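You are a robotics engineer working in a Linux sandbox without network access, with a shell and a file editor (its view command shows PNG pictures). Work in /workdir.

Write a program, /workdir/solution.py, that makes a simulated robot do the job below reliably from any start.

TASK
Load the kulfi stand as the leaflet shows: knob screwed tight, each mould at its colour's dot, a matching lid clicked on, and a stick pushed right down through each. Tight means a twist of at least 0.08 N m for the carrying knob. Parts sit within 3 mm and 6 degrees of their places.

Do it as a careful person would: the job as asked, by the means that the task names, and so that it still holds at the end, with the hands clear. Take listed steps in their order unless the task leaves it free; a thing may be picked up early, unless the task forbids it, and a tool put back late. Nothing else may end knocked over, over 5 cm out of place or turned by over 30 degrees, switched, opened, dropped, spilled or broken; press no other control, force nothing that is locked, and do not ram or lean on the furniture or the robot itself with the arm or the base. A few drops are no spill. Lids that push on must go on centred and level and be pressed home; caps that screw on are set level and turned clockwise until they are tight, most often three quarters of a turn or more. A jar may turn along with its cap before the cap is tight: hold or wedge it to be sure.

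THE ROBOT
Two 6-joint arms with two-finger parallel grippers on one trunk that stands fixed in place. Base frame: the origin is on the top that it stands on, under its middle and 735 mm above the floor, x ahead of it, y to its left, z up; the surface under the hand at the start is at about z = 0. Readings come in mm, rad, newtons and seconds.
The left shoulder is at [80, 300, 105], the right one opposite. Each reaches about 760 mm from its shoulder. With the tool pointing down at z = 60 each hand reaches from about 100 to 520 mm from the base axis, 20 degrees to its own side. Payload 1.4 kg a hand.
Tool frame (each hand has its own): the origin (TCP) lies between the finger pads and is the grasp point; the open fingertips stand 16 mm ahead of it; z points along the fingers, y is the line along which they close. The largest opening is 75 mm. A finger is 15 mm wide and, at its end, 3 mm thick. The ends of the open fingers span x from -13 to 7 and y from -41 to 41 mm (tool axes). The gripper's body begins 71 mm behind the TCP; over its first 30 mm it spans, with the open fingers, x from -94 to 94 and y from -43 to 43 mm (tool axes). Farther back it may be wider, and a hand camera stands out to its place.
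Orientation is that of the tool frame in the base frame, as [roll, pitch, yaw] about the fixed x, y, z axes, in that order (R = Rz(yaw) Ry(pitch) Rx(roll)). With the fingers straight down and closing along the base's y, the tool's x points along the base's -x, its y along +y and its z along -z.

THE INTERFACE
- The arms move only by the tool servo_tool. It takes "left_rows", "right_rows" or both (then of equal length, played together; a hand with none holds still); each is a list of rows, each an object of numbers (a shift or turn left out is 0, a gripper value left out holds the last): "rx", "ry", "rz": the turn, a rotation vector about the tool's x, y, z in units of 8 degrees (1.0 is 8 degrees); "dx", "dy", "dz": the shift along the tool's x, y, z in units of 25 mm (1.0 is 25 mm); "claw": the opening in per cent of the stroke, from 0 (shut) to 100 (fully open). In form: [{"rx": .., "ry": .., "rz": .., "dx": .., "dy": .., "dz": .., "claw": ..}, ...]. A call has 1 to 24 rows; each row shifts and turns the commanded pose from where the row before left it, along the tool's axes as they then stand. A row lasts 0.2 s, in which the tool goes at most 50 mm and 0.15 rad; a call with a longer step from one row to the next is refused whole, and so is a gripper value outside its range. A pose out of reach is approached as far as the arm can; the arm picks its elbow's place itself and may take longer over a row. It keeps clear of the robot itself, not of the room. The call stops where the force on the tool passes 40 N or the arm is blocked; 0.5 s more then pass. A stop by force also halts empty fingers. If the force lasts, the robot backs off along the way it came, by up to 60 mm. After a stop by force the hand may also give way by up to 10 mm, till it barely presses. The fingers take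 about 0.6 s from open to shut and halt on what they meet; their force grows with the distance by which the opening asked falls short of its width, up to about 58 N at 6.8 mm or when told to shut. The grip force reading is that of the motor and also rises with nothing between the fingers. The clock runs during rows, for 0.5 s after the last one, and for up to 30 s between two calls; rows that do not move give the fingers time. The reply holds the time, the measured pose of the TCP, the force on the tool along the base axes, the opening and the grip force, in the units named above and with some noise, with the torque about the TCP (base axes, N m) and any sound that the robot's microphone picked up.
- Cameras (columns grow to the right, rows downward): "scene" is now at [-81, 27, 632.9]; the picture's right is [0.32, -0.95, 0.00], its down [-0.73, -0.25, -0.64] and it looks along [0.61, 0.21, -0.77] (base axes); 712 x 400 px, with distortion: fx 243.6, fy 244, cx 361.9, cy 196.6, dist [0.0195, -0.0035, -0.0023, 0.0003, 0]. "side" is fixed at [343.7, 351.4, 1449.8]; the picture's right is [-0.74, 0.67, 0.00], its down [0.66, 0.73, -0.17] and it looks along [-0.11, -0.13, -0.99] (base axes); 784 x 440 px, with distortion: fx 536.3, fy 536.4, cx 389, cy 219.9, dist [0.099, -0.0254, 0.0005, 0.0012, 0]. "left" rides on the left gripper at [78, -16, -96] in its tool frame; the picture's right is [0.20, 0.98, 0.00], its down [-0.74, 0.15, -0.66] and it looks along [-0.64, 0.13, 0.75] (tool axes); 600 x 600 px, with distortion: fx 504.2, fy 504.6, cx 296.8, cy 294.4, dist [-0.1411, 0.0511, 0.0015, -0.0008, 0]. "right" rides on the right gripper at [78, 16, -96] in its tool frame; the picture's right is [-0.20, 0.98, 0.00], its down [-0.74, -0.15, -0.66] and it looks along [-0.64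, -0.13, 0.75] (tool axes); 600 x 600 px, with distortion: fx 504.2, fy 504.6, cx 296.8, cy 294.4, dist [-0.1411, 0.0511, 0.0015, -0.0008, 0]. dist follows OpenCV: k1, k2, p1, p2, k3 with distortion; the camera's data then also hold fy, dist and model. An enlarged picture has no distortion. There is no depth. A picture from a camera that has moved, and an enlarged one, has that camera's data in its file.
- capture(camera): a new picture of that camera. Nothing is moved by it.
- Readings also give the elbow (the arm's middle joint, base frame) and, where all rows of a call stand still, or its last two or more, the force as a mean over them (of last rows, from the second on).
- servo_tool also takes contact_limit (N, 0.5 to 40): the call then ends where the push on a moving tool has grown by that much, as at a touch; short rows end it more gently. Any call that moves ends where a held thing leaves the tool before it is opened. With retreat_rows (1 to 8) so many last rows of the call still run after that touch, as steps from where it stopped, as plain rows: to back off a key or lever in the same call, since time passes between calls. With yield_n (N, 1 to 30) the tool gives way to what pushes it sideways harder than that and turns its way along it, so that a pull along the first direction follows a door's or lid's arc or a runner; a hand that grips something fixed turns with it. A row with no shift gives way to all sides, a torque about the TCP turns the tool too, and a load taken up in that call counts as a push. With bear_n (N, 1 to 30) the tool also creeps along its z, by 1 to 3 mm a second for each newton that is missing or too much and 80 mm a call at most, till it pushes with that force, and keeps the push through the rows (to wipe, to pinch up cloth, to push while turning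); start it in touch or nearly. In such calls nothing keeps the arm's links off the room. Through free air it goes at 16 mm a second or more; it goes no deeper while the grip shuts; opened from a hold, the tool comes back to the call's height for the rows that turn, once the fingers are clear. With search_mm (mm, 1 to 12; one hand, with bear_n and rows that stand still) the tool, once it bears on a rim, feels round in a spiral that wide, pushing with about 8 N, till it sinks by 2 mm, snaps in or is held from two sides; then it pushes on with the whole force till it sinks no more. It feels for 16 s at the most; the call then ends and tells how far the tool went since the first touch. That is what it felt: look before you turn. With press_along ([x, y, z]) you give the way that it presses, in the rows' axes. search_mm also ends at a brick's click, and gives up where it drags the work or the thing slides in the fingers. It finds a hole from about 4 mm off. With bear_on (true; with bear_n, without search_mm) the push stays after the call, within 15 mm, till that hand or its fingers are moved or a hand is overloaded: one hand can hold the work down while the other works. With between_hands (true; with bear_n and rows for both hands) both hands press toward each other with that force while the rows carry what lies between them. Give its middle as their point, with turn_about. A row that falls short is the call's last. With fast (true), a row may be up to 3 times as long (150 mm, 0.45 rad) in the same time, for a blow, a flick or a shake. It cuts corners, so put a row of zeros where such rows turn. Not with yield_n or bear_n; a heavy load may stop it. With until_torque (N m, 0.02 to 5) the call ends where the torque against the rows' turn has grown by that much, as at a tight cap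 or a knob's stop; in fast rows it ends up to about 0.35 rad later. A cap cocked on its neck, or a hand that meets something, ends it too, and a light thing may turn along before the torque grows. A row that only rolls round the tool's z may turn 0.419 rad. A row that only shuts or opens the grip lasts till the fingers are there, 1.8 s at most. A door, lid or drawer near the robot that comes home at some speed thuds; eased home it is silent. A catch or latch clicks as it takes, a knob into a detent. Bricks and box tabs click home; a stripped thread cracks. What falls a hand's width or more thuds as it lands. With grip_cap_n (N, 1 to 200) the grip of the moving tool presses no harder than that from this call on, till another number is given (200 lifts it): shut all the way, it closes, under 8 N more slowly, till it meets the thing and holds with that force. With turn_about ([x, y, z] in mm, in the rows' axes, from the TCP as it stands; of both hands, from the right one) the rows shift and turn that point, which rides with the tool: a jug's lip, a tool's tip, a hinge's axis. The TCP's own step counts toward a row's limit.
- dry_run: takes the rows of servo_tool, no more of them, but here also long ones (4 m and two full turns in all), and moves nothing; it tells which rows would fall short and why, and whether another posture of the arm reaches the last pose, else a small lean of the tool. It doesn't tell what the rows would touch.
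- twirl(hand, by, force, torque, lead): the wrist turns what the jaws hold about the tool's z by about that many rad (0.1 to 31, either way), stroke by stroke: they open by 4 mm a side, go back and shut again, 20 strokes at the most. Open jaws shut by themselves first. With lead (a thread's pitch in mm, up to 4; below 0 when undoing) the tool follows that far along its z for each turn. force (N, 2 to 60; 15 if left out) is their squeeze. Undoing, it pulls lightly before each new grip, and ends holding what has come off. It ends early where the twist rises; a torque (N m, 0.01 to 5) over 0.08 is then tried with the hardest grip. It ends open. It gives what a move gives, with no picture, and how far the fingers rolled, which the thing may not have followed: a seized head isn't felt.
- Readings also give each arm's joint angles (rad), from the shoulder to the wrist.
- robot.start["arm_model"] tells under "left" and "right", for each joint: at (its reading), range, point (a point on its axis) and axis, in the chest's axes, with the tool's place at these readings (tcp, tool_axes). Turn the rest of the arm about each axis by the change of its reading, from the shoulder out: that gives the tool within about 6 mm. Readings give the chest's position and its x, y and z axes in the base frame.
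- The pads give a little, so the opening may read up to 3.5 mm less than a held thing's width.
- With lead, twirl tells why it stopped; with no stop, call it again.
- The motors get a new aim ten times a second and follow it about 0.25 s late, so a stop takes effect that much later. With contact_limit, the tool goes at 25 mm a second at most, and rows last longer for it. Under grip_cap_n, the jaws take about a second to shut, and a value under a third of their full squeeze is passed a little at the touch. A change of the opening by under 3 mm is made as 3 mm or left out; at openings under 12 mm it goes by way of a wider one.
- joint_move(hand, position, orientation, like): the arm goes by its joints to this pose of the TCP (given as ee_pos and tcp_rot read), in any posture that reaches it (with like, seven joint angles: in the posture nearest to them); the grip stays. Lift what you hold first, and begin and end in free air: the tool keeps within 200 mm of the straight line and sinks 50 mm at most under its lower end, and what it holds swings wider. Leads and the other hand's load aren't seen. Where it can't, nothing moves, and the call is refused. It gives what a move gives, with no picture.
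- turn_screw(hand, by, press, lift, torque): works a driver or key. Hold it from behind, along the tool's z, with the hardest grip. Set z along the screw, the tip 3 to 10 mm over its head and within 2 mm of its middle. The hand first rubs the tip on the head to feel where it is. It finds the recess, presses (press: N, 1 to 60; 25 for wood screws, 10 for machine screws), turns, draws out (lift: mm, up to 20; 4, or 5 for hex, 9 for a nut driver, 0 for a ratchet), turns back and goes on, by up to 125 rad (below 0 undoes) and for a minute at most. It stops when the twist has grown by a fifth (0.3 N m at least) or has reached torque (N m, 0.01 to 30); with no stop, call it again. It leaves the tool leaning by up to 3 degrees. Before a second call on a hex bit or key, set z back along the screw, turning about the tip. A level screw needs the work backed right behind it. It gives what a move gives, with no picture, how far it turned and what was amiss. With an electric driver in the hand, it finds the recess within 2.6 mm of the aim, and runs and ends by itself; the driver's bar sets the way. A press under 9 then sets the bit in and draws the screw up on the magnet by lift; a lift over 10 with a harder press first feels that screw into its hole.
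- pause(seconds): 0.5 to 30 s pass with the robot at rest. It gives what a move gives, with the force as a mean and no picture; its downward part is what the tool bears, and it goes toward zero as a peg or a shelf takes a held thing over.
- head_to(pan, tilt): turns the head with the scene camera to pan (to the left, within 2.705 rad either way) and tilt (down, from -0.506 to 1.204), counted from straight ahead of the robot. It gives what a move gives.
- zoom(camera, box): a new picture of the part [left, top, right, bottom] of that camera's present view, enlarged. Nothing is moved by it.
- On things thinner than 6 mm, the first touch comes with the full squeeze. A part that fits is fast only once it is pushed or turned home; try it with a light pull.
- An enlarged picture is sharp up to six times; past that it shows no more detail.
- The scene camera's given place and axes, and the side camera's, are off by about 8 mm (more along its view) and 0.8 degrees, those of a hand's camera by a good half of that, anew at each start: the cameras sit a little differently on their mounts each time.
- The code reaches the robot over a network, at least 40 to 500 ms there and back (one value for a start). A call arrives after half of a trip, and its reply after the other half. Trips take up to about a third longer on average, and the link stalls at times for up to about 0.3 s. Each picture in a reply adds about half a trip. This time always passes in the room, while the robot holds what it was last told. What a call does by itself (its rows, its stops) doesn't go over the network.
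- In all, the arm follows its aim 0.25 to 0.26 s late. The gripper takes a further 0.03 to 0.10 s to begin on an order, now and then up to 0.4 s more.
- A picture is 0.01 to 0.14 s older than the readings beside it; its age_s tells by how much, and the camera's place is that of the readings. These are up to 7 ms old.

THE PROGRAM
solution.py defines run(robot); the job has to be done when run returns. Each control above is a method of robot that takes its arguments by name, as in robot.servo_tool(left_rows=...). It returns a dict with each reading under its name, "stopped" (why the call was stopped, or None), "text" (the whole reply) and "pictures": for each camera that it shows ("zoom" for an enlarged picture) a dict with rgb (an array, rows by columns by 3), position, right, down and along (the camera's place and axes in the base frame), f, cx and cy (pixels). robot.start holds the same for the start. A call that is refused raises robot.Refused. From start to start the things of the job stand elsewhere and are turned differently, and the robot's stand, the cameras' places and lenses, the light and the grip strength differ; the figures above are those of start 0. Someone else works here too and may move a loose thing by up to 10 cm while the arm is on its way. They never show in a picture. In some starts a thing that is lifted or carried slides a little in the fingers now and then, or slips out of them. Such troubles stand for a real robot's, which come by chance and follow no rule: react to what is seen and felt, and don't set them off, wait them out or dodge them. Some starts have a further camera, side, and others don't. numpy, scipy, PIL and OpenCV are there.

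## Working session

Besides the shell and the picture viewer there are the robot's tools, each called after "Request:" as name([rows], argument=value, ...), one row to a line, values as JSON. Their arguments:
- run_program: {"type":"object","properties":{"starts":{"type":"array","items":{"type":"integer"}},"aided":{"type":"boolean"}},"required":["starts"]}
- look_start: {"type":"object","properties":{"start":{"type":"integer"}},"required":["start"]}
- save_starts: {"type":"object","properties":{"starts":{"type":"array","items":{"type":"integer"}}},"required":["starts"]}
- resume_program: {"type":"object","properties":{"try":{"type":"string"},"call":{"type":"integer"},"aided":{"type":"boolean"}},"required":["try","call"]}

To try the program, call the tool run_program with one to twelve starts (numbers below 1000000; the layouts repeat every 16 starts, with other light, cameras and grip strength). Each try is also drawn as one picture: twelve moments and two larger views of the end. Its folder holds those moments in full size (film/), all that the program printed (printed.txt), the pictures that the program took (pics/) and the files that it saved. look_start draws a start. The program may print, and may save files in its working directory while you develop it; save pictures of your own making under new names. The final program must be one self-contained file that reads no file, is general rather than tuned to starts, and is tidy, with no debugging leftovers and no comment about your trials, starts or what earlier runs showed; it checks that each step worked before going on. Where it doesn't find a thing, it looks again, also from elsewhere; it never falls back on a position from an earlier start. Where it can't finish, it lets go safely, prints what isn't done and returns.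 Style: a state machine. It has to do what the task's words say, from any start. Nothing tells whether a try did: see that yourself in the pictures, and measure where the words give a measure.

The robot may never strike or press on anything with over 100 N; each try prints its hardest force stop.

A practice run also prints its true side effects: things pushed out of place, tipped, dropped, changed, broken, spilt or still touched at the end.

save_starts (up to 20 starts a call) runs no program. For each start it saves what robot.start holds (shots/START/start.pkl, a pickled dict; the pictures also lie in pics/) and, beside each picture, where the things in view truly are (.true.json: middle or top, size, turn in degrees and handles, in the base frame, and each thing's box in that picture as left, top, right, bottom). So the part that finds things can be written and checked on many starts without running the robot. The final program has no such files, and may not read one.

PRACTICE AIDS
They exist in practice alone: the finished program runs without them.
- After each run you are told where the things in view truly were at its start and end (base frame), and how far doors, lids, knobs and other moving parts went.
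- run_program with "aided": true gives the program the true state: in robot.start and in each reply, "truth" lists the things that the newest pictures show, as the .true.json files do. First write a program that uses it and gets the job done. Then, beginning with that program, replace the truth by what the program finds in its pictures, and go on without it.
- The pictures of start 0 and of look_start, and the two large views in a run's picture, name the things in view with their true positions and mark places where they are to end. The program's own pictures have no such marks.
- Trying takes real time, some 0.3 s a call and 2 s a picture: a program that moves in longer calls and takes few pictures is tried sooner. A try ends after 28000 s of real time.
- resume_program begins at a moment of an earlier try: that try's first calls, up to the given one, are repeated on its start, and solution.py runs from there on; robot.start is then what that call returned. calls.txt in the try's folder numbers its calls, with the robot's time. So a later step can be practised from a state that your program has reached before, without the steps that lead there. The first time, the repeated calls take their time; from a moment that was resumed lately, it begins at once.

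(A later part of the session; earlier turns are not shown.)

Request:
run_program(starts=[96,97,104,105,106,99,101,102,108], aided=true)

```text
start 96: the program ran to its end; ended at 1739 s after 1093 calls; force stops 0; side effects: none; picture: runs/032_start96/film.png
truly, at the start (base frame, mm): pista kulfi mould middle [288.0, 505.0, 57.0], turned -90.0 degrees; bamboo stick middle [208.0, -285.0, 70.0], turned -90.0 degrees; mango kulfi mould middle [128.0, 431.0, 17.0], turned -101.0 degrees; bamboo stick middle [278.0, -285.0, 70.0], turned -90.0 degrees; rose kulfi mould middle [363.0, 505.0, 57.0], turned -90.0 degrees; bamboo stick middle [348.0, -285.0, 70.0], turned -90.0 degrees; pista kulfi mould middle [363.0, 425.0, 57.0], turned -90.0 degrees; bamboo stick middle [228.0, -335.0, 70.0], turned -90.0 degrees; mango kulfi mould middle [213.0, 505.0, 57.0], turned -90.0 degrees; bamboo stick middle [298.0, -335.0, 70.0], turned -90.0 degrees; rose kulfi mould middle [288.0, 425.0, 57.0], turned -90.0 degrees; bamboo stick middle [368.0, -335.0, 70.0], turned -90.0 degrees; carrying knob middle [373.0, -20.0, 29.0], turned -90.0 degrees; mould lid middle [288.0, 250.0, 21.0], turned -90.0 degrees; mould lid middle [367.0, 335.0, 21.0], turned -90.0 degrees; mould lid middle [191.0, 323.0, 21.0], turned 2.0 degrees
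truly, at the end (base frame, mm): pista kulfi mould middle [283.0, -206.0, 63.0], turned 164.0 degrees; bamboo stick middle [339.0, -106.0, 101.0], turned -44.0 degrees; mango kulfi mould middle [340.0, -173.0, 63.0], turned -146.0 degrees; bamboo stick middle [340.0, -174.0, 101.0], turned 0.0 degrees; rose kulfi mould middle [225.0, -172.0, 63.0], turned 145.0 degrees; bamboo stick middle [282.0, -207.0, 101.0], turned -29.0 degrees; pista kulfi mould middle [282.0, -74.0, 63.0], turned 173.0 degrees; bamboo stick middle [281.0, -74.0, 101.0], turned 0.0 degrees; mango kulfi mould middle [225.0, -107.0, 63.0], turned 51.0 degrees; bamboo stick middle [225.0, -107.0, 101.0], turned -24.0 degrees; rose kulfi mould middle [339.0, -106.0, 63.0], turned 105.0 degrees; bamboo stick middle [224.0, -173.0, 101.0], turned -38.0 degrees; carrying knob middle [282.0, -139.0, 147.0], turned -87.0 degrees; mould lid middle [283.0, -206.0, 107.0], turned -144.0 degrees; mould lid middle [225.0, -107.0, 107.0], turned 106.0 degrees; mould lid middle [339.0, -106.0, 107.0], turned -172.0 degrees
fetch: the orange mould slipped out of the fingers
verify: the stick is not home
The kulfi stand is loaded.

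start 97: the program ran to its end; ended at 1812 s after 1089 calls; force stops 0; side effects: none; picture: runs/032_start97/film.png
truly, at the start (base frame, mm): pista kulfi mould middle [288.0, 505.0, 57.0], turned -90.0 degrees; bamboo stick middle [208.0, -285.0, 70.0], turned -90.0 degrees; mango kulfi mould middle [213.0, 425.0, 57.0], turned -90.0 degrees; bamboo stick middle [278.0, -285.0, 70.0], turned -90.0 degrees; rose kulfi mould middle [363.0, 505.0, 57.0], turned -90.0 degrees; bamboo stick middle [348.0, -285.0, 70.0], turned -90.0 degrees; pista kulfi mould middle [363.0, 425.0, 57.0], turned -90.0 degrees; bamboo stick middle [228.0, -335.0, 70.0], turned -90.0 degrees; mango kulfi mould middle [123.0, 486.0, 16.0], turned -80.0 degrees; bamboo stick middle [298.0, -335.0, 70.0], turned -90.0 degrees; rose kulfi mould middle [288.0, 425.0, 57.0], turned -90.0 degrees; bamboo stick middle [368.0, -335.0, 70.0], turned -90.0 degrees; carrying knob middle [373.0, -20.0, 29.0], turned -90.0 degrees; mould lid middle [296.0, 200.0, 20.0], turned 51.0 degrees; mould lid middle [367.0, 335.0, 21.0], turned -90.0 degrees; mould lid middle [194.0, 335.0, 21.0], turned 22.0 degrees
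truly, at the end (base frame, mm): pista kulfi mould middle [276.0, -204.0, 63.0], turned 177.0 degrees; bamboo stick middle [341.0, -110.0, 101.0], turned -41.0 degrees; mango kulfi mould middle [226.0, -102.0, 63.0], turned 69.0 degrees; bamboo stick middle [336.0, -175.0, 101.0], turned -17.0 degrees; rose kulfi mould middle [222.0, -168.0, 63.0], turned 153.0 degrees; bamboo stick middle [276.0, -205.0, 101.0], turned -27.0 degrees; pista kulfi mould middle [286.0, -73.0, 63.0], turned 169.0 degrees; bamboo stick middle [286.0, -73.0, 101.0], turned -3.0 degrees; mango kulfi mould middle [337.0, -175.0, 63.0], turned -11.0 degrees; bamboo stick middle [226.0, -102.0, 101.0], turned -27.0 degrees; rose kulfi mould middle [341.0, -109.0, 63.0], turned 108.0 degrees; bamboo stick middle [221.0, -168.0, 101.0], turned -36.0 degrees; carrying knob middle [281.0, -138.0, 147.0], turned -102.0 degrees; mould lid middle [286.0, -73.0, 107.0], turned 128.0 degrees; mould lid middle [226.0, -102.0, 107.0], turned 107.0 degrees; mould lid middle [341.0, -109.0, 107.0], turned -88.0 degrees
insert: the right arm finds no free way
verify: the stick is not home
The kulfi stand is loaded.

start 104: the program ran to its end; ended at 1972 s after 1094 calls; force stops 0; side effects: none; picture: runs/032_start104/film.png
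truly, at the start (base frame, mm): pista kulfi mould middle [284.0, 495.0, 57.0], turned -90.0 degrees; bamboo stick middle [208.0, -285.0, 70.0], turned -90.0 degrees; mango kulfi mould middle [209.0, 414.0, 57.0], turned -90.0 degrees; bamboo stick middle [278.0, -285.0, 70.0], turned -90.0 degrees; rose kulfi mould middle [359.0, 496.0, 57.0], turned -90.0 degrees; bamboo stick middle [348.0, -285.0, 70.0], turned -90.0 degrees; pista kulfi mould middle [359.0, 416.0, 57.0], turned -90.0 degrees; bamboo stick middle [228.0, -335.0, 70.0], turned -90.0 degrees; mango kulfi mould middle [209.0, 494.0, 57.0], turned -90.0 degrees; bamboo stick middle [298.0, -335.0, 70.0], turned -90.0 degrees; rose kulfi mould middle [284.0, 415.0, 57.0], turned -90.0 degrees; bamboo stick middle [368.0, -335.0, 70.0], turned -90.0 degrees; carrying knob middle [373.0, -20.0, 29.0], turned -90.0 degrees; mould lid middle [293.0, 211.0, 21.0], turned 173.0 degrees; mould lid middle [364.0, 326.0, 21.0], turned -90.0 degrees; mould lid middle [163.0, 338.0, 19.0], turned -71.0 degrees
truly, at the end (base frame, mm): pista kulfi mould middle [281.0, -206.0, 63.0], turned 157.0 degrees; bamboo stick middle [339.0, -107.0, 101.0], turned -39.0 degrees; mango kulfi mould middle [339.0, -172.0, 63.0], turned 45.0 degrees; bamboo stick middle [339.0, -173.0, 101.0], turned -20.0 degrees; rose kulfi mould middle [224.0, -173.0, 63.0], turned 125.0 degrees; bamboo stick middle [281.0, -206.0, 101.0], turned -88.0 degrees; pista kulfi mould middle [282.0, -74.0, 63.0], turned 176.0 degrees; bamboo stick middle [281.0, -74.0, 101.0], turned -9.0 degrees; mango kulfi mould middle [224.0, -107.0, 63.0], turned 65.0 degrees; bamboo stick middle [224.0, -107.0, 101.0], turned -34.0 degrees; rose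 kulfi mould middle [340.0, -106.0, 63.0], turned 106.0 degrees; bamboo stick middle [224.0, -173.0, 101.0], turned -45.0 degrees; carrying knob middle [282.0, -139.0, 147.0], turned -67.0 degrees; mould lid middle [282.0, -74.0, 107.0], turned 112.0 degrees; mould lid middle [339.0, -172.0, 107.0], turned 128.0 degrees; mould lid middle [224.0, -173.0, 107.0], turned -22.0 degrees
fetch: the left arm has something in its way
verify: the stick is not home
The kulfi stand is loaded.

start 105: the program ran to its end; ended at 2078 s after 1152 calls; force stops 0; side effects: none; picture: runs/032_start105/film.png
truly, at the start (base frame, mm): pista kulfi mould middle [288.0, 455.0, 57.0], turned -90.0 degrees; bamboo stick middle [208.0, -335.0, 70.0], turned -90.0 degrees; mango kulfi mould middle [213.0, 375.0, 57.0], turned -90.0 degrees; bamboo stick middle [278.0, -335.0, 70.0], turned -90.0 degrees; rose kulfi mould middle [363.0, 455.0, 57.0], turned -90.0 degrees; bamboo stick middle [348.0, -335.0, 70.0], turned -90.0 degrees; pista kulfi mould middle [363.0, 375.0, 57.0], turned -90.0 degrees; bamboo stick middle [228.0, -385.0, 70.0], turned -90.0 degrees; mango kulfi mould middle [127.0, 433.0, 16.0], turned 115.0 degrees; bamboo stick middle [298.0, -385.0, 70.0], turned -90.0 degrees; rose kulfi mould middle [288.0, 375.0, 57.0], turned -90.0 degrees; bamboo stick middle [368.0, -385.0, 70.0], turned -90.0 degrees; carrying knob middle [373.0, -70.0, 29.0], turned -90.0 degrees; mould lid middle [288.0, 200.0, 21.0], turned -90.0 degrees; mould lid middle [363.0, 307.0, 21.0], turned 80.0 degrees; mould lid middle [209.0, 285.0, 21.0], turned -90.0 degrees
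truly, at the end (base frame, mm): pista kulfi mould middle [281.0, -256.0, 63.0], turned 167.0 degrees; bamboo stick middle [339.0, -156.0, 101.0], turned -43.0 degrees; mango kulfi mould middle [225.0, -156.0, 63.0], turned 66.0 degrees; bamboo stick middle [283.0, -124.0, 101.0], turned -7.0 degrees; rose kulfi mould middle [224.0, -222.0, 63.0], turned 130.0 degrees; bamboo stick middle [224.0, -157.0, 101.0], turned -62.0 degrees; pista kulfi mould middle [283.0, -123.0, 63.0], turned -171.0 degrees; bamboo stick middle [338.0, -222.0, 101.0], turned -46.0 degrees; mango kulfi mould middle [339.0, -222.0, 63.0], turned -111.0 degrees; bamboo stick middle [281.0, -256.0, 101.0], turned -60.0 degrees; rose kulfi mould middle [339.0, -156.0, 63.0], turned 121.0 degrees; bamboo stick middle [223.0, -222.0, 101.0], turned -52.0 degrees; carrying knob middle [282.0, -189.0, 147.0], turned -105.0 degrees; mould lid middle [283.0, -123.0, 107.0], turned -75.0 degrees; mould lid middle [225.0, -156.0, 107.0], turned -153.0 degrees; mould lid middle [339.0, -156.0, 107.0], turned 103.0 degrees
fetch: the orange mould slipped out of the fingers
The kulfi stand is loaded.

start 106: the program ran to its end; ended at 1588 s after 1009 calls; force stops 0; side effects: none; picture: runs/032_start106/film.png
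truly, at the start (base frame, mm): pista kulfi mould middle [288.0, 455.0, 57.0], turned -90.0 degrees; bamboo stick middle [208.0, -335.0, 70.0], turned -90.0 degrees; mango kulfi mould middle [213.0, 375.0, 57.0], turned -90.0 degrees; bamboo stick middle [278.0, -335.0, 70.0], turned -90.0 degrees; rose kulfi mould middle [363.0, 455.0, 57.0], turned -90.0 degrees; bamboo stick middle [348.0, -335.0, 70.0], turned -90.0 degrees; pista kulfi mould middle [363.0, 375.0, 57.0], turned -90.0 degrees; bamboo stick middle [228.0, -385.0, 70.0], turned -90.0 degrees; mango kulfi mould middle [127.0, 474.0, 16.0], turned -62.0 degrees; bamboo stick middle [298.0, -385.0, 70.0], turned -90.0 degrees; rose kulfi mould middle [288.0, 375.0, 57.0], turned -90.0 degrees; bamboo stick middle [368.0, -385.0, 70.0], turned -90.0 degrees; carrying knob middle [373.0, -70.0, 29.0], turned -90.0 degrees; mould lid middle [279.0, 184.0, 21.0], turned -70.0 degrees; mould lid middle [367.0, 285.0, 21.0], turned -90.0 degrees; mould lid middle [183.0, 311.0, 21.0], turned 175.0 degrees
truly, at the end (base frame, mm): pista kulfi mould middle [271.0, -251.0, 63.0], turned 166.0 degrees; bamboo stick middle [338.0, -159.0, 101.0], turned -41.0 degrees; mango kulfi mould middle [224.0, -147.0, 63.0], turned 54.0 degrees; bamboo stick middle [331.0, -224.0, 101.0], turned -27.0 degrees; rose kulfi mould middle [218.0, -211.0, 63.0], turned 107.0 degrees; bamboo stick middle [270.0, -252.0, 101.0], turned -52.0 degrees; pista kulfi mould middle [286.0, -121.0, 63.0], turned 159.0 degrees; bamboo stick middle [286.0, -121.0, 101.0], turned -4.0 degrees; mango kulfi mould middle [332.0, -225.0, 63.0], turned -130.0 degrees; bamboo stick middle [224.0, -148.0, 101.0], turned -39.0 degrees;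 rose kulfi mould middle [339.0, -159.0, 63.0], turned 107.0 degrees; bamboo stick middle [217.0, -211.0, 101.0], turned -42.0 degrees; carrying knob middle [278.0, -185.0, 147.0], turned -111.0 degrees; mould lid middle [286.0, -121.0, 107.0], turned -61.0 degrees; mould lid middle [224.0, -147.0, 107.0], turned 106.0 degrees; mould lid middle [218.0, -211.0, 107.0], turned 14.0 degrees
The kulfi stand is loaded.

start 99: the program ran to its end; ended at 1784 s after 1117 calls; force stops 0; side effects: none; picture: runs/032_start99/film.png
truly, at the start (base frame, mm): pista kulfi mould middle [288.0, 455.0, 57.0], turned -90.0 degrees; bamboo stick middle [208.0, -335.0, 70.0], turned -90.0 degrees; mango kulfi mould middle [213.0, 375.0, 57.0], turned -90.0 degrees; bamboo stick middle [278.0, -335.0, 70.0], turned -90.0 degrees; rose kulfi mould middle [363.0, 455.0, 57.0], turned -90.0 degrees; bamboo stick middle [348.0, -335.0, 70.0], turned -90.0 degrees; pista kulfi mould middle [363.0, 375.0, 57.0], turned -90.0 degrees; bamboo stick middle [228.0, -385.0, 70.0], turned -90.0 degrees; mango kulfi mould middle [213.0, 455.0, 57.0], turned -90.0 degrees; bamboo stick middle [298.0, -385.0, 70.0], turned -90.0 degrees; rose kulfi mould middle [288.0, 375.0, 57.0], turned -90.0 degrees; carrying knob middle [373.0, -70.0, 29.0], turned -90.0 degrees; mould lid middle [297.0, 146.0, 18.0], turned 88.0 degrees; mould lid middle [367.0, 285.0, 21.0], turned -90.0 degrees; mould lid middle [186.0, 299.0, 21.0], turned 162.0 degrees; mould lid middle [367.0, 200.0, 21.0], turned -90.0 degrees
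truly, at the end (base frame, mm): pista kulfi mould middle [281.0, -256.0, 63.0], turned 173.0 degrees; bamboo stick middle [340.0, -158.0, 101.0], turned -37.0 degrees; mango kulfi mould middle [340.0, -223.0, 63.0], turned -12.0 degrees; bamboo stick middle [283.0, -125.0, 101.0], turned 2.0 degrees; rose kulfi mould middle [226.0, -221.0, 63.0], turned 150.0 degrees; bamboo stick middle [225.0, -156.0, 101.0], turned -38.0 degrees; pista kulfi mould middle [283.0, -124.0, 63.0], turned -178.0 degrees; bamboo stick middle [339.0, -223.0, 101.0], turned -50.0 degrees; mango kulfi mould middle [226.0, -155.0, 63.0], turned 73.0 degrees; bamboo stick middle [280.0, -256.0, 101.0], turned -54.0 degrees; rose kulfi mould middle [341.0, -157.0, 63.0], turned 127.0 degrees; bamboo stick middle [225.0, -222.0, 101.0], turned -45.0 degrees; carrying knob middle [283.0, -189.0, 147.0], turned -106.0 degrees; mould lid middle [283.0, -124.0, 107.0], turned 101.0 degrees; mould lid middle [226.0, -155.0, 107.0], turned 119.0 degrees; mould lid middle [226.0, -221.0, 107.0], turned 12.0 degrees
fetch: the orange mould slipped out of the fingers
verify: the orange lid is not home
The kulfi stand is loaded.

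start 101: the program ran to its end; ended at 1788 s after 1108 calls; force stops 0; side effects: none; picture: runs/032_start101/film.png
truly, at the start (base frame, mm): pista kulfi mould middle [257.0, 451.0, 57.0], turned -88.0 degrees; bamboo stick middle [208.0, -335.0, 70.0], turned -90.0 degrees; mango kulfi mould middle [185.0, 369.0, 57.0], turned -88.0 degrees; bamboo stick middle [278.0, -335.0, 70.0], turned -90.0 degrees; rose kulfi mould middle [332.0, 453.0, 57.0], turned -88.0 degrees; bamboo stick middle [348.0, -335.0, 70.0], turned -90.0 degrees; pista kulfi mould middle [335.0, 373.0, 57.0], turned -88.0 degrees; bamboo stick middle [228.0, -385.0, 70.0], turned -90.0 degrees; mango kulfi mould middle [182.0, 449.0, 57.0], turned -88.0 degrees; bamboo stick middle [298.0, -385.0, 70.0], turned -90.0 degrees; rose kulfi mould middle [260.0, 371.0, 57.0], turned -88.0 degrees; carrying knob middle [373.0, -70.0, 29.0], turned -90.0 degrees; mould lid middle [247.0, 144.0, 19.0], turned -71.0 degrees; mould lid middle [342.0, 283.0, 21.0], turned -88.0 degrees; mould lid middle [184.0, 279.0, 21.0], turned -88.0 degrees; mould lid middle [344.0, 198.0, 21.0], turned -88.0 degrees
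truly, at the end (base frame, mm): pista kulfi mould middle [283.0, -256.0, 63.0], turned 167.0 degrees; bamboo stick middle [340.0, -157.0, 101.0], turned -38.0 degrees; mango kulfi mould middle [340.0, -222.0, 63.0], turned 38.0 degrees; bamboo stick middle [283.0, -125.0, 101.0], turned 27.0 degrees; rose kulfi mould middle [226.0, -223.0, 63.0], turned 115.0 degrees; bamboo stick middle [225.0, -157.0, 101.0], turned -37.0 degrees; pista kulfi mould middle [284.0, -124.0, 63.0], turned -170.0 degrees; bamboo stick middle [340.0, -222.0, 101.0], turned -25.0 degrees; mango kulfi mould middle [225.0, -157.0, 63.0], turned 69.0 degrees; bamboo stick middle [282.0, -256.0, 101.0], turned -56.0 degrees; rose kulfi mould middle [341.0, -157.0, 63.0], turned 116.0 degrees; bamboo stick middle [226.0, -223.0, 101.0], turned -48.0 degrees; carrying knob middle [283.0, -190.0, 147.0], turned -97.0 degrees; mould lid middle [284.0, -124.0, 107.0], turned -61.0 degrees; mould lid middle [225.0, -157.0, 107.0], turned 122.0 degrees; mould lid middle [341.0, -157.0, 107.0], turned 122.0 degrees
fetch: the green mould slipped out of the fingers
The kulfi stand is loaded.

start 102: the program ran to its end; ended at 3288 s after 1537 calls; force stops 0; side effects: none; picture: runs/032_start102/film.png
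truly, at the start (base frame, mm): pista kulfi mould middle [238.0, 505.0, 57.0], turned -90.0 degrees; bamboo stick middle [158.0, -285.0, 70.0], turned -90.0 degrees; mango kulfi mould middle [163.0, 425.0, 57.0], turned -90.0 degrees; bamboo stick middle [228.0, -285.0, 70.0], turned -90.0 degrees; rose kulfi mould middle [313.0, 505.0, 57.0], turned -90.0 degrees; bamboo stick middle [298.0, -285.0, 70.0], turned -90.0 degrees; pista kulfi mould middle [313.0, 425.0, 57.0], turned -90.0 degrees; bamboo stick middle [178.0, -335.0, 70.0], turned -90.0 degrees; mango kulfi mould middle [163.0, 505.0, 57.0], turned -90.0 degrees; bamboo stick middle [248.0, -335.0, 70.0], turned -90.0 degrees; rose kulfi mould middle [238.0, 425.0, 57.0], turned -90.0 degrees; bamboo stick middle [318.0, -335.0, 70.0], turned -90.0 degrees; carrying knob middle [323.0, -20.0, 29.0], turned -90.0 degrees; mould lid middle [272.0, 241.0, 21.0], turned -179.0 degrees; mould lid middle [317.0, 335.0, 21.0], turned -90.0 degrees; mould lid middle [159.0, 335.0, 21.0], turned -90.0 degrees
truly, at the end (base frame, mm): pista kulfi mould middle [231.0, -205.0, 63.0], turned -175.0 degrees; bamboo stick middle [158.0, -285.0, 70.0], turned -90.0 degrees; mango kulfi mould middle [289.0, -174.0, 63.0], turned -166.0 degrees; bamboo stick middle [290.0, -108.0, 101.0], turned -39.0 degrees; rose kulfi mould middle [175.0, -171.0, 63.0], turned 148.0 degrees; bamboo stick middle [288.0, -174.0, 101.0], turned 10.0 degrees; pista kulfi mould middle [235.0, -74.0, 63.0], turned -173.0 degrees; bamboo stick middle [230.0, -205.0, 101.0], turned -11.0 degrees; mango kulfi mould middle [176.0, -105.0, 63.0], turned 88.0 degrees; bamboo stick middle [235.0, -74.0, 101.0], turned -3.0 degrees; rose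 kulfi mould middle [290.0, -107.0, 63.0], turned 104.0 degrees; bamboo stick middle [177.0, -106.0, 101.0], turned -25.0 degrees; carrying knob middle [233.0, -139.0, 147.0], turned -91.0 degrees; mould lid middle [231.0, -205.0, 107.0], turned 135.0 degrees; mould lid middle [176.0, -105.0, 107.0], turned 119.0 degrees; mould lid middle [175.0, -171.0, 107.0], turned 126.0 degrees
choose: a stick is missing
choose: a stick is missing
fetch: the stick is not seen where it was
fetch: the stick is not seen where it was
choose: a stick is missing
Not done: 1 x stick.

start 108: the program ran to its end; ended at 1790 s after 1042 calls; force stops 0; side effects: none; picture: runs/032_start108/film.png
truly, at the start (base frame, mm): pista kulfi mould middle [288.0, 455.0, 57.0], turned -90.0 degrees; bamboo stick middle [208.0, -335.0, 70.0], turned -90.0 degrees; mango kulfi mould middle [213.0, 375.0, 57.0], turned -90.0 degrees; bamboo stick middle [278.0, -335.0, 70.0], turned -90.0 degrees; rose kulfi mould middle [363.0, 455.0, 57.0], turned -90.0 degrees; bamboo stick middle [348.0, -335.0, 70.0], turned -90.0 degrees; pista kulfi mould middle [363.0, 375.0, 57.0], turned -90.0 degrees; bamboo stick middle [228.0, -385.0, 70.0], turned -90.0 degrees; mango kulfi mould middle [213.0, 455.0, 57.0], turned -90.0 degrees; bamboo stick middle [298.0, -385.0, 70.0], turned -90.0 degrees; rose kulfi mould middle [288.0, 375.0, 57.0], turned -90.0 degrees; carrying knob middle [373.0, -70.0, 29.0], turned -90.0 degrees; mould lid middle [288.0, 200.0, 21.0], turned -90.0 degrees; mould lid middle [359.0, 295.0, 21.0], turned -87.0 degrees; mould lid middle [209.0, 285.0, 21.0], turned -90.0 degrees; mould lid middle [367.0, 200.0, 21.0], turned -90.0 degrees
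truly, at the end (base frame, mm): pista kulfi mould middle [279.0, -254.0, 63.0], turned 155.0 degrees; bamboo stick middle [339.0, -157.0, 101.0], turned -45.0 degrees; mango kulfi mould middle [338.0, -222.0, 63.0], turned 36.0 degrees; bamboo stick middle [337.0, -222.0, 101.0], turned 14.0 degrees; rose kulfi mould middle [224.0, -219.0, 63.0], turned 120.0 degrees; bamboo stick middle [280.0, -255.0, 101.0], turned -39.0 degrees; pista kulfi mould middle [284.0, -122.0, 63.0], turned 176.0 degrees; bamboo stick middle [284.0, -122.0, 101.0], turned 10.0 degrees; mango kulfi mould middle [225.0, -154.0, 63.0], turned 65.0 degrees; bamboo stick middle [224.0, -153.0, 101.0], turned -29.0 degrees; rose kulfi mould middle [340.0, -157.0, 63.0], turned 111.0 degrees; bamboo stick middle [223.0, -220.0, 101.0], turned -43.0 degrees; carrying knob middle [282.0, -188.0, 147.0], turned -100.0 degrees; mould lid middle [284.0, -122.0, 107.0], turned -85.0 degrees; mould lid middle [225.0, -154.0, 107.0], turned 122.0 degrees; mould lid middle [340.0, -157.0, 107.0], turned 103.0 degrees
fetch: the pink lid is not seen where it was
The kulfi stand is loaded.
```

```bash
cd /workdir && cat dev/lg.sh; grep -n "state\|Trouble\|discover\|missing" runs/032_start102/log.txt | cut -c1-150 | awk 'NR<=40' ; grep -c . runs/032_start102/log.txt
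```

```text
#!/bin/bash
# lg.sh RUN FROM TO [keep-pattern] : compact log
awk -F'|' -v a=$2 -v b=$3 '$1>=a && $1<=b' /workdir/runs/$1*/log.txt | grep -E "${4:-TROUBLE|STATE|plan_|servo|dry|discover.* [2-9] sup|hold|take off|centre|seated}" | sed -E 's/ rss .*//; s/T \[[^]]*\] //; s/\{.contact_limit.: ([0-9.]*)\}/c\1/; s/  +/ /g' | cut -c1-${5:-130}
15:14|11 see discover green lid 1 sup 0.79 [293.46 155.83  -0.61] lean 0.24
18:14|11 see discover orange lid 1 sup 0.9 [302.85 340.08  11.76] lean 0.39
21:14|11 see discover pink lid 1 sup 0.84 [227.45 344.51   5.25] lean 0.94
24:14|11 see discover green lid 1 sup 0.82 [257.51 245.99  12.09] lean 0.14
27:14|11 see discover pink lid 1 sup 0.67 [148.44 345.53   4.03] lean 1.03
29:14|11 see discover pink mould 1 sup 0.74 [224.45 429.7   12.92] lean 0.17
31:14|11 see discover green mould 1 sup 0.8 [300.84 430.86   9.64] lean 0.78
33:14|11 see discover pink mould 1 sup 0.76 [299.47 509.85  10.67] lean 1.23
35:14|11 see discover orange mould 1 sup 0.76 [151.73 433.57   8.21] lean 0.61
39:14|11 see discover knob 1 sup 0.84 [307.37 -15.43  13.03] lean 0.15
154:86|131 see discover orange mould 2 sup 0.74 [150.55 507.52  12.88] lean 1.5
159:86|131 see discover green mould 3 sup 0.75 [225.85 508.45  10.72] lean 1.46
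167:86|131 see discover stick 6 sup 0.97 [ 304.59 -338.53   11.83] lean 0.86
175:86|131 see discover stick 6 sup 0.93 [ 283.01 -287.94   11.98] lean 0.57
181:86|131 see discover stick 4 sup 0.95 [ 165.13 -335.24   12.22] lean 0.38
188:86|131 see discover stick 5 sup 0.96 [ 233.94 -338.29   11.91] lean 0.68
195:86|131 see discover stick 5 sup 0.9 [ 215.22 -284.9    12.2 ] lean 0.27
230:86|131 see discover orange lid 3 sup 0.8 [158.86 205.05  13.31] lean 28.64
307:91|164 see discover stick 1 sup 0.81 [ 145.09 -285.09   12.23] lean 0.4
336:91|164 see discover stick 1 sup 0.74 [ 139.37 -278.46   12.16] lean 4.88
675:121|273 see discover stick 1 sup 0.82 [ 210.49 -280.21   11.93] lean 4.82
813:146|360 see discover stick 1 sup 0.32 [438.85 156.47 126.54] lean 84.86
816:146|360 see discover stick 1 sup 0.33 [438.93 156.48 126.54] lean 84.85
819:146|360 see discover stick 1 sup 0.31 [429.81  41.15 136.52] lean 94.12
822:146|360 see discover stick 1 sup 0.35 [438.86 156.51 126.85] lean 88.84
910:166|408 see discover stick 1 sup 0.8 [288.37 533.08  12.71] lean 5.94
916:166|408 see discover stick 1 sup 0.77 [285.38 528.85  11.97] lean 6.27
938:166|408 see discover stick 1 sup 0.53 [288.78 532.96  12.61] lean 5.32
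3052:1107|1938 TROUBLE a stick is missing
3741:1208|2247 TROUBLE a stick is missing
4237:1275|2451 see discover stick 2 sup 0.41 [412.85 140.62 143.84] lean 70.4
4423:1304|2529 see discover stick 2 sup 0.36 [420.21 142.81 140.02] lean 70.84
5149:1417|2878 TROUBLE a stick is missing
5279:1437|2938 see discover stick 1 sup 0.75 [472.13 138.31  11.57] lean 1.38
5866
```

View /workdir/runs/032_start102/film.png

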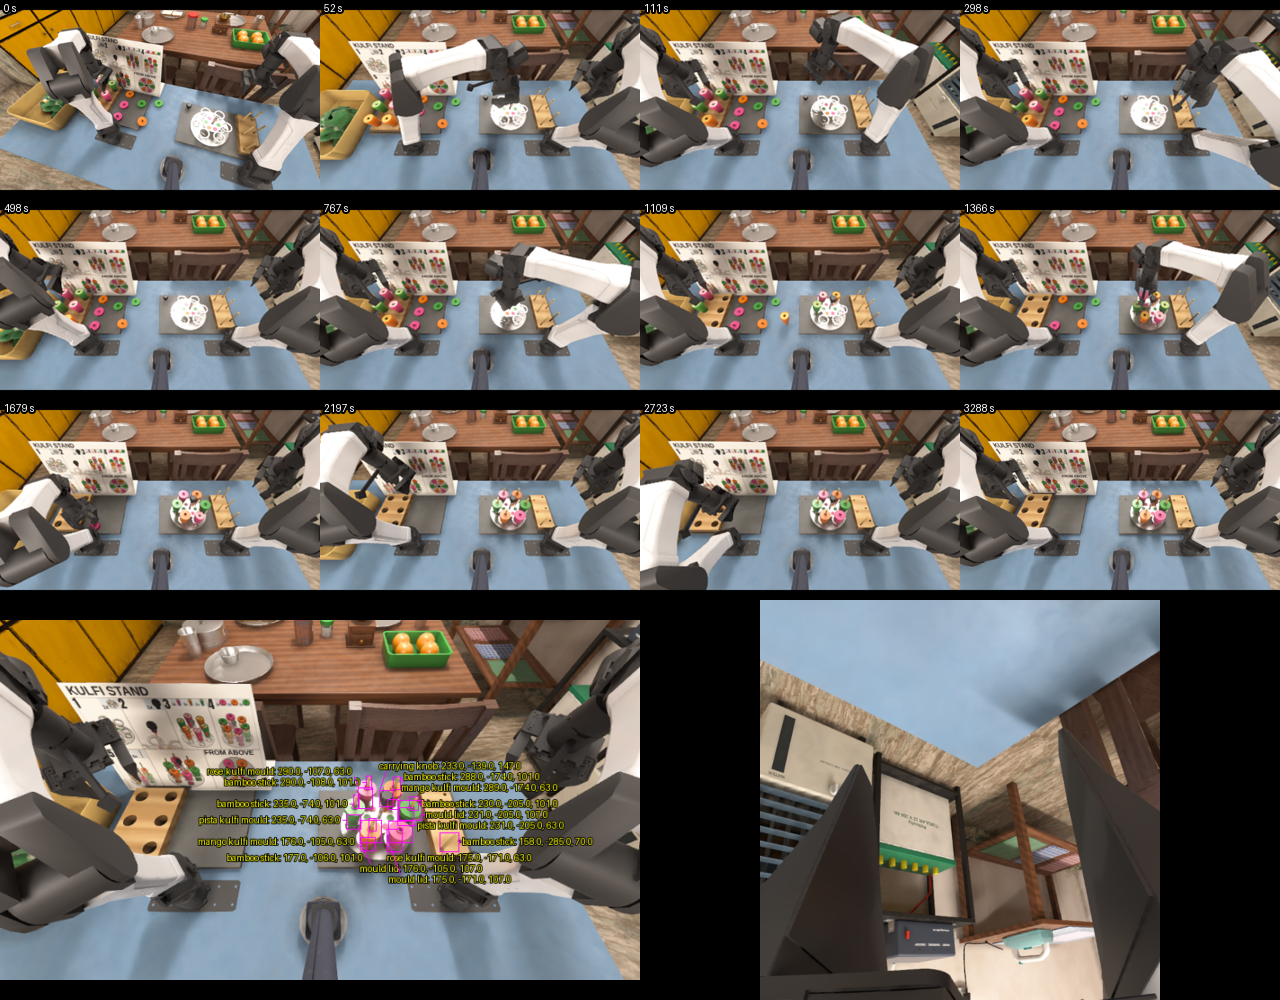

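```bash
cd /workdir && sed -n 195,400p src/g_look.py
```

```text
    def overview(self):
        """Pictures of the whole table from the head."""
        return [self.head.look(np.array([270.0, y, 40]), 360) for y in (-330, -110, 110, 340)]

    def explained(self, view, shape):
        """The pixels that known parts of this shape's sort of colour take up."""
        mask = np.zeros(view.rgb.shape[:2], np.float32)
        for part in self.room.parts:
            hull = part.pose.world(part.shape.hull)
            if not part.lost and part.shape.colour == shape.colour and view.covers(hull).any():
                cv2.fillConvexPoly(mask, cv2.convexHull(view.project(hull).clip(-2000, 2000).astype(np.int32)), 1)
        return mask

    def unexplained(self, view, shape, colour, near=None):
        """The pixels that have this colour in full, and that no known part accounts for.

        Given a point that it is near, wood counts only where it is as thin as a stick.
        """
        mask = view.mask(f"full {colour}" if shape.colour == "any" else colour)
        if shape is STICK and near is not None:
            width = int(15 * view.focal / max(view.depth(near), 80)) + 1
            mask = cv2.morphologyEx(mask, cv2.MORPH_TOPHAT, np.ones((width, width))) * (1 - view.mask("full orange"))
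        return mask * (1 - self.explained(view, shape))

    def resting_leads(self, views, shape, usual):
        """The likeliest poses of unknown parts that rest on a level top, each with the view that shows it best."""
        cells = np.stack(np.meshgrid(np.arange(40, 500, 2.5), np.arange(-520, 620, 2.5), [0.0]), -1).reshape(-1, 3)
        cells, leads = cells[self.room.fence(cells) > -5], []
        if shape is STICK and not usual:
            cells = cells[self.room.distance(cells + 20 * UP, [STAND, *self.room.parts]) < 0]
        masks = [self.unexplained(view, shape, shape.colour) for view in views]
        steep = [np.flatnonzero(view.covers(cells + 25 * UP, -60) & (unit(view.eye - cells)[:, 2] > 0.5))
                 for view in views]
        for frame, height in resting_ways(shape, usual) if len(cells) else ():
            origin = UP * height - frame @ shape.middle
            places, hidden = cells + origin, self.cover(shape, Pose(origin, frame))
            scores = np.zeros((len(views), len(places)))
            for score, view, mask, shown in zip(scores, views, masks, steep):
                if len(shown):
                    score[shown] = scan(view, mask, shape, frame, places[shown], hidden)
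            total = np.sort(scores, 0)[-3:].clip(0).sum(0) * (scores.max(0) > 0.26)
            for _ in range(16 if usual else 5):
                best = total.argmax()
                if total[best] > 0:
                    leads.append((total[best], Pose(places[best], frame), views[scores[:, best].argmax()]))
                    total[np.linalg.norm(places - places[best], axis=1) < 9 + shape.radius / 2] = 0
        for _, guess, view in sorted(leads, key=lambda lead: -lead[0])[:40]:
            spread = (2, 1.5, 1.5 * DEG) if shape is STICK and not fallen(guess) else (8, 6, (2 if usual else 12) * DEG)
            if not self.taken(view, shape, guess):
                pose = best_fit(view, shape, guess, spread, self.cover(shape, guess))
                if pose.support > 0.5:
                    yield pose, view, spread

    def stray_leads(self, views, shape, colour, centre):
        """Poses at any lean and height near the centre, where a part would fill unexplained colour in the views."""
        cells = np.vstack([grid_around(centre * [1, 1, 0] + UP * z, 130, 4.0) for z in range(4, 170, 4)])
        solid, maps, votes = self.room.distance(cells, beyond=2.0) < 1, [], []
        views = [view for view in views if view.covers(cells[::50]).mean() > 0.2]
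        for view in views:
            sign = self.unexplained(view, shape, colour, centre) + view.mask(colour) - 1
            maps.append((sign, view.depth_map(cells, solid, 4.0)))
            blur = view.focal / view.depth(centre) * shape.radius / 3
            votes.append(view.read(cv2.GaussianBlur(sign + sign.clip(0), (0, 0), blur), maps[-1][1], cells))
        total = np.sum(votes, 0) * (np.sum(np.array(votes) > 0.3, 0) > 1) * (self.room.fence(cells) > 0)
        cells, leads = cells[np.argsort(-total)[:min(400, (total > 0).sum())]], []
        points = (shape.hull - shape.middle)[::len(shape.hull) // 23] * 0.9

        def filling(middles, frame):
            score, spots = 0, middles[..., None, :] + points @ frame.T
            for view, (sign, depths) in zip(views, maps):
                facing = abs(unit(view.eye - centre) @ frame[:, 2])
                area = np.pi * shape.radius * facing + 2 * shape.height * np.sqrt(1 - facing ** 2)
                score += area * view.read(sign, depths, spots).mean(-1)
            return score * (spots[..., 2].min(-1) > -4)

        for axis in directions(800 if shape is STICK else 160) if len(cells) else ():
            if axis[2] > 0 or shape is not STICK:
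                frame = swing(UP, axis)
                scores = filling(cells, frame)
                leads.append((scores.max(), Pose(cells[scores.argmax()] - frame @ shape.middle, frame)))
        spread, hidden = (8, 8, 15 * DEG), self.room.cover()
        guesses = [guess for score, guess in sorted(leads, key=lambda lead: -lead[0])[:8] if score > 0]
        for shift in (-8, -4, 4, 8) * (shape is STICK):
            guesses += [Pose(guess.at(shift), guess.frame) for guess in guesses[:2]]
        if shape is not STICK:
            guesses += [flipped(shape, guess) for guess in guesses[:4]]
        poses = [fit(views, shape, guess, spread, hidden, (5, 4, 3, 2.5, 1.8, 1.2, 0.8, 0.6)) for guess in guesses]
        poses.sort(key=lambda pose: -filling(pose.world(shape.middle), pose.frame) * (pose.support + (shape is STICK)))
        for pose in poses[:4]:
            if pose.support > 0.25:
                yield pose, max(views, key=lambda view: len(visible_outline(view, shape, pose, hidden)[0])), spread

    def witness(self, view, part):
        """The part's pose as the view shows it, if enough of it is in view and near its place."""
        shape, pose = part.shape, part.pose
        shown = visible_outline(view, shape, pose, self.cover(shape, pose))[0]
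        if len(shown) < 0.45 * len(shape.outline(pose.local(view.eye))[0]):
            return None
        found = self.measure(view, part, 5, (2, 1.5, 1 * DEG))
        if not found or np.linalg.norm(found.world(shape.middle) - pose.world(shape.middle)) > 8:
            return None
        if shape is STICK:
            core = view.project(found.at(np.c_[10:111:10]))
            if fallen(found) and sample(self.unexplained(view, shape, "wood", found.origin), core).mean() > 0.55:
                return found
            if found.support <= 0.72 or sample(self.explained(view, shape), core[4:]).mean() >= 0.55:
                return None
        return found if found.support > 0.62 else None

    def discover(self, shape, leads, views, needed=2):
        """Add the leads that are borne out from enough places; returns where others may lie."""
        hints = []
        while self.missing(shape) > 0 and (lead := next(leads, None)):
            pose, view, spread = lead
            part = Part(shape, self.colour(view, shape, pose), pose)
            if not part.colour or self.taken(view, shape, pose):
                continue
            witnesses = {other: found for other in views if (found := self.witness(other, part))}
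            count = len({tuple(np.round(other.eye / 20)) for other in witnesses})
            ends = (self.shows_end(other, found) for other, found in witnesses.items())
            if shape is STICK and not (fallen(pose) and count > 2 or any(ends)):
                continue
            SHOW(view, [(shape, pose)], f'discover {part} {count}', self.cover(shape, pose))  #dev
            if count >= needed:
                part.pose = fit(witnesses, shape, pose, spread, self.cover(shape, pose), (2.5, 1.8, 1.2, 0.8, 0.6))
                self.admit(part)
            elif count and all(gap(hint, pose.world(shape.middle)) > 25 for hint in hints):
                hints.append(pose.world(shape.middle))
        return hints

    def census(self, views, others=(), centre=None):
        """Add the missing parts that the views show, however they rest; returns places worth a look."""
        everything, hints = [*views, *others], []
        for stage in ("usual", "stray", "unusual"):
            for shape in COUNTS:
                if stage != "stray":
                    sources = [self.resting_leads(views, shape, stage == "usual")]
                else:
                    sources = [self.stray_leads(everything, shape, colour, centre)
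                               for colour in self.lacking(shape) if centre is not None]
                hints += [(shape, hint) for leads in sources for hint in self.discover(shape, leads, everything)]
        return [place for shape, place in hints if self.missing(shape) > 0] + self.glimpses(views)

    def lacking(self, shape):
        """The colours in which a part of this shape is missing."""
        colours = FLAVOURS if shape.colour == "any" else [shape.colour]
        found = [part.colour for part in self.room.all(shape) if not part.lost]
        return [colour for colour in colours if found.count(colour) < COUNTS[shape] / len(colours)]

    def glimpses(self, views):
        """Places where the views show some of the colour of a missing lid or mould."""
        cells, room = self.room.cells() + 20 * UP, self.room
        if self.missing(LID) <= 0 and self.missing(MOULD) <= 0:
            return []
        seen = sum(cv2.erode(sample(self.unexplained(view, LID, "any"), view.project(cells)), np.ones((4, 4)))
                   * (unit(view.eye - cells)[..., 2] > 0.5) for view in views)
        seen *= (room.fence(cells) > 15) & (room.distance(cells, room.holders) > 12)
        count, _, stats, centres = cv2.connectedComponentsWithStats((seen > 0.5).astype(np.uint8))
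        largest = sorted(range(1, count), key=lambda i: -stats[i, cv2.CC_STAT_AREA])[:3]
        return [cells[int(centres[i, 1]), int(centres[i, 0])] for i in largest]

    def complete(self):
        return all(self.missing(shape) <= 0 for shape in COUNTS)

    def taken(self, view, shape, pose):
        """Whether known parts fill this place, or cover it in the view."""
        core = np.array([pose.at(shape.height * share) for share in (0.35, 0.5, 0.75)])
        if self.room.distance(core, self.room.holders).min() < min(shape.radius - 4, 3):
            return True
        return self.room.cover()(pose.world(shape.skin), view.eye).mean() > 0.5

    def admit(self, found):
        """Take a newly found part for a lost one of its kind, or add it."""
        alike = [part for part in self.room.all(found.shape) if part.colour == found.colour]
        lost = [part for part in alike if part.lost]
        if lost:
            part = min(lost, key=lambda part: gap(part.pose.origin, found.pose.origin))
            part.pose, part.ring, part.lost, part.done = found.pose, found.ring, False, False
        elif len(alike) < (2 if found.colour in FLAVOURS else COUNTS[found.shape]):
            self.room.parts.append(found)

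    def vantage(self, arm, point, azimuth, tilt=15 * DEG, height=175.0):
        """Bring the hand camera to a new place where it sees the point well, from about this direction.

        The fingers stay above any part that is not found yet; only the right hand comes near the sticks.
        """
        turns, tilts, rolls, rays, heights = (a.ravel() for a in np.meshgrid(
            np.arange(-120, 121, 15) * DEG, np.arange(-10, 46, 5) * DEG, np.array([0, 14]) * DEG,
            np.array([16, 21, 27, 34]) * DEG, height + np.array([-70, -35, 0, 20, 45])))
        outward = np.cross(unit((point - arm.chain.base) * [1, 1, 0]), UP)
        frames = turn(np.outer(rolls, outward)) @ tool_frame(azimuth + turns, tilts)
        lens, aside = frames @ arm.mount.origin, np.full(len(rays), -arm.mount.origin[1] / 200)
        sights = np.einsum("nij,nj->ni", frames, np.column_stack([-np.sin(rays), aside, np.cos(rays)]))
        tcp = point - lens + sights * ((heights + lens[:, 2] - point[2]) / sights[:, 2])[:, None]
        q, slack = arm.postures(tcp, frames)
        cost = (np.abs(turns) + 2 * (np.abs(tilts - tilt) + rolls + np.abs(rays - 21 * DEG))) / DEG
        cost += np.abs(heights - height) / 2
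        cost += 90 * (np.linalg.norm(tcp + lens - Pose(*arm.pose).world(arm.mount.origin), axis=1) < 30)
        unseen = [shape.height for shape in COUNTS
                  if self.missing(shape) > 0 and (shape is not STICK or arm.hand == "right")]
        able = np.flatnonzero((slack > 0.06) & (heights > BOARD + max(unseen, default=0) + 35) & (sights[:, 2] < -0.3))
        able = able[np.argsort(cost[able])][:800]
        able = able[arm.clearance(q[able], arm.STROKE) > 18] if len(able) else able
        if not len(able):
            return False
        blind = arm.sight(tcp[able], frames[able], point + 25 * UP, [STAND]) < 3
```

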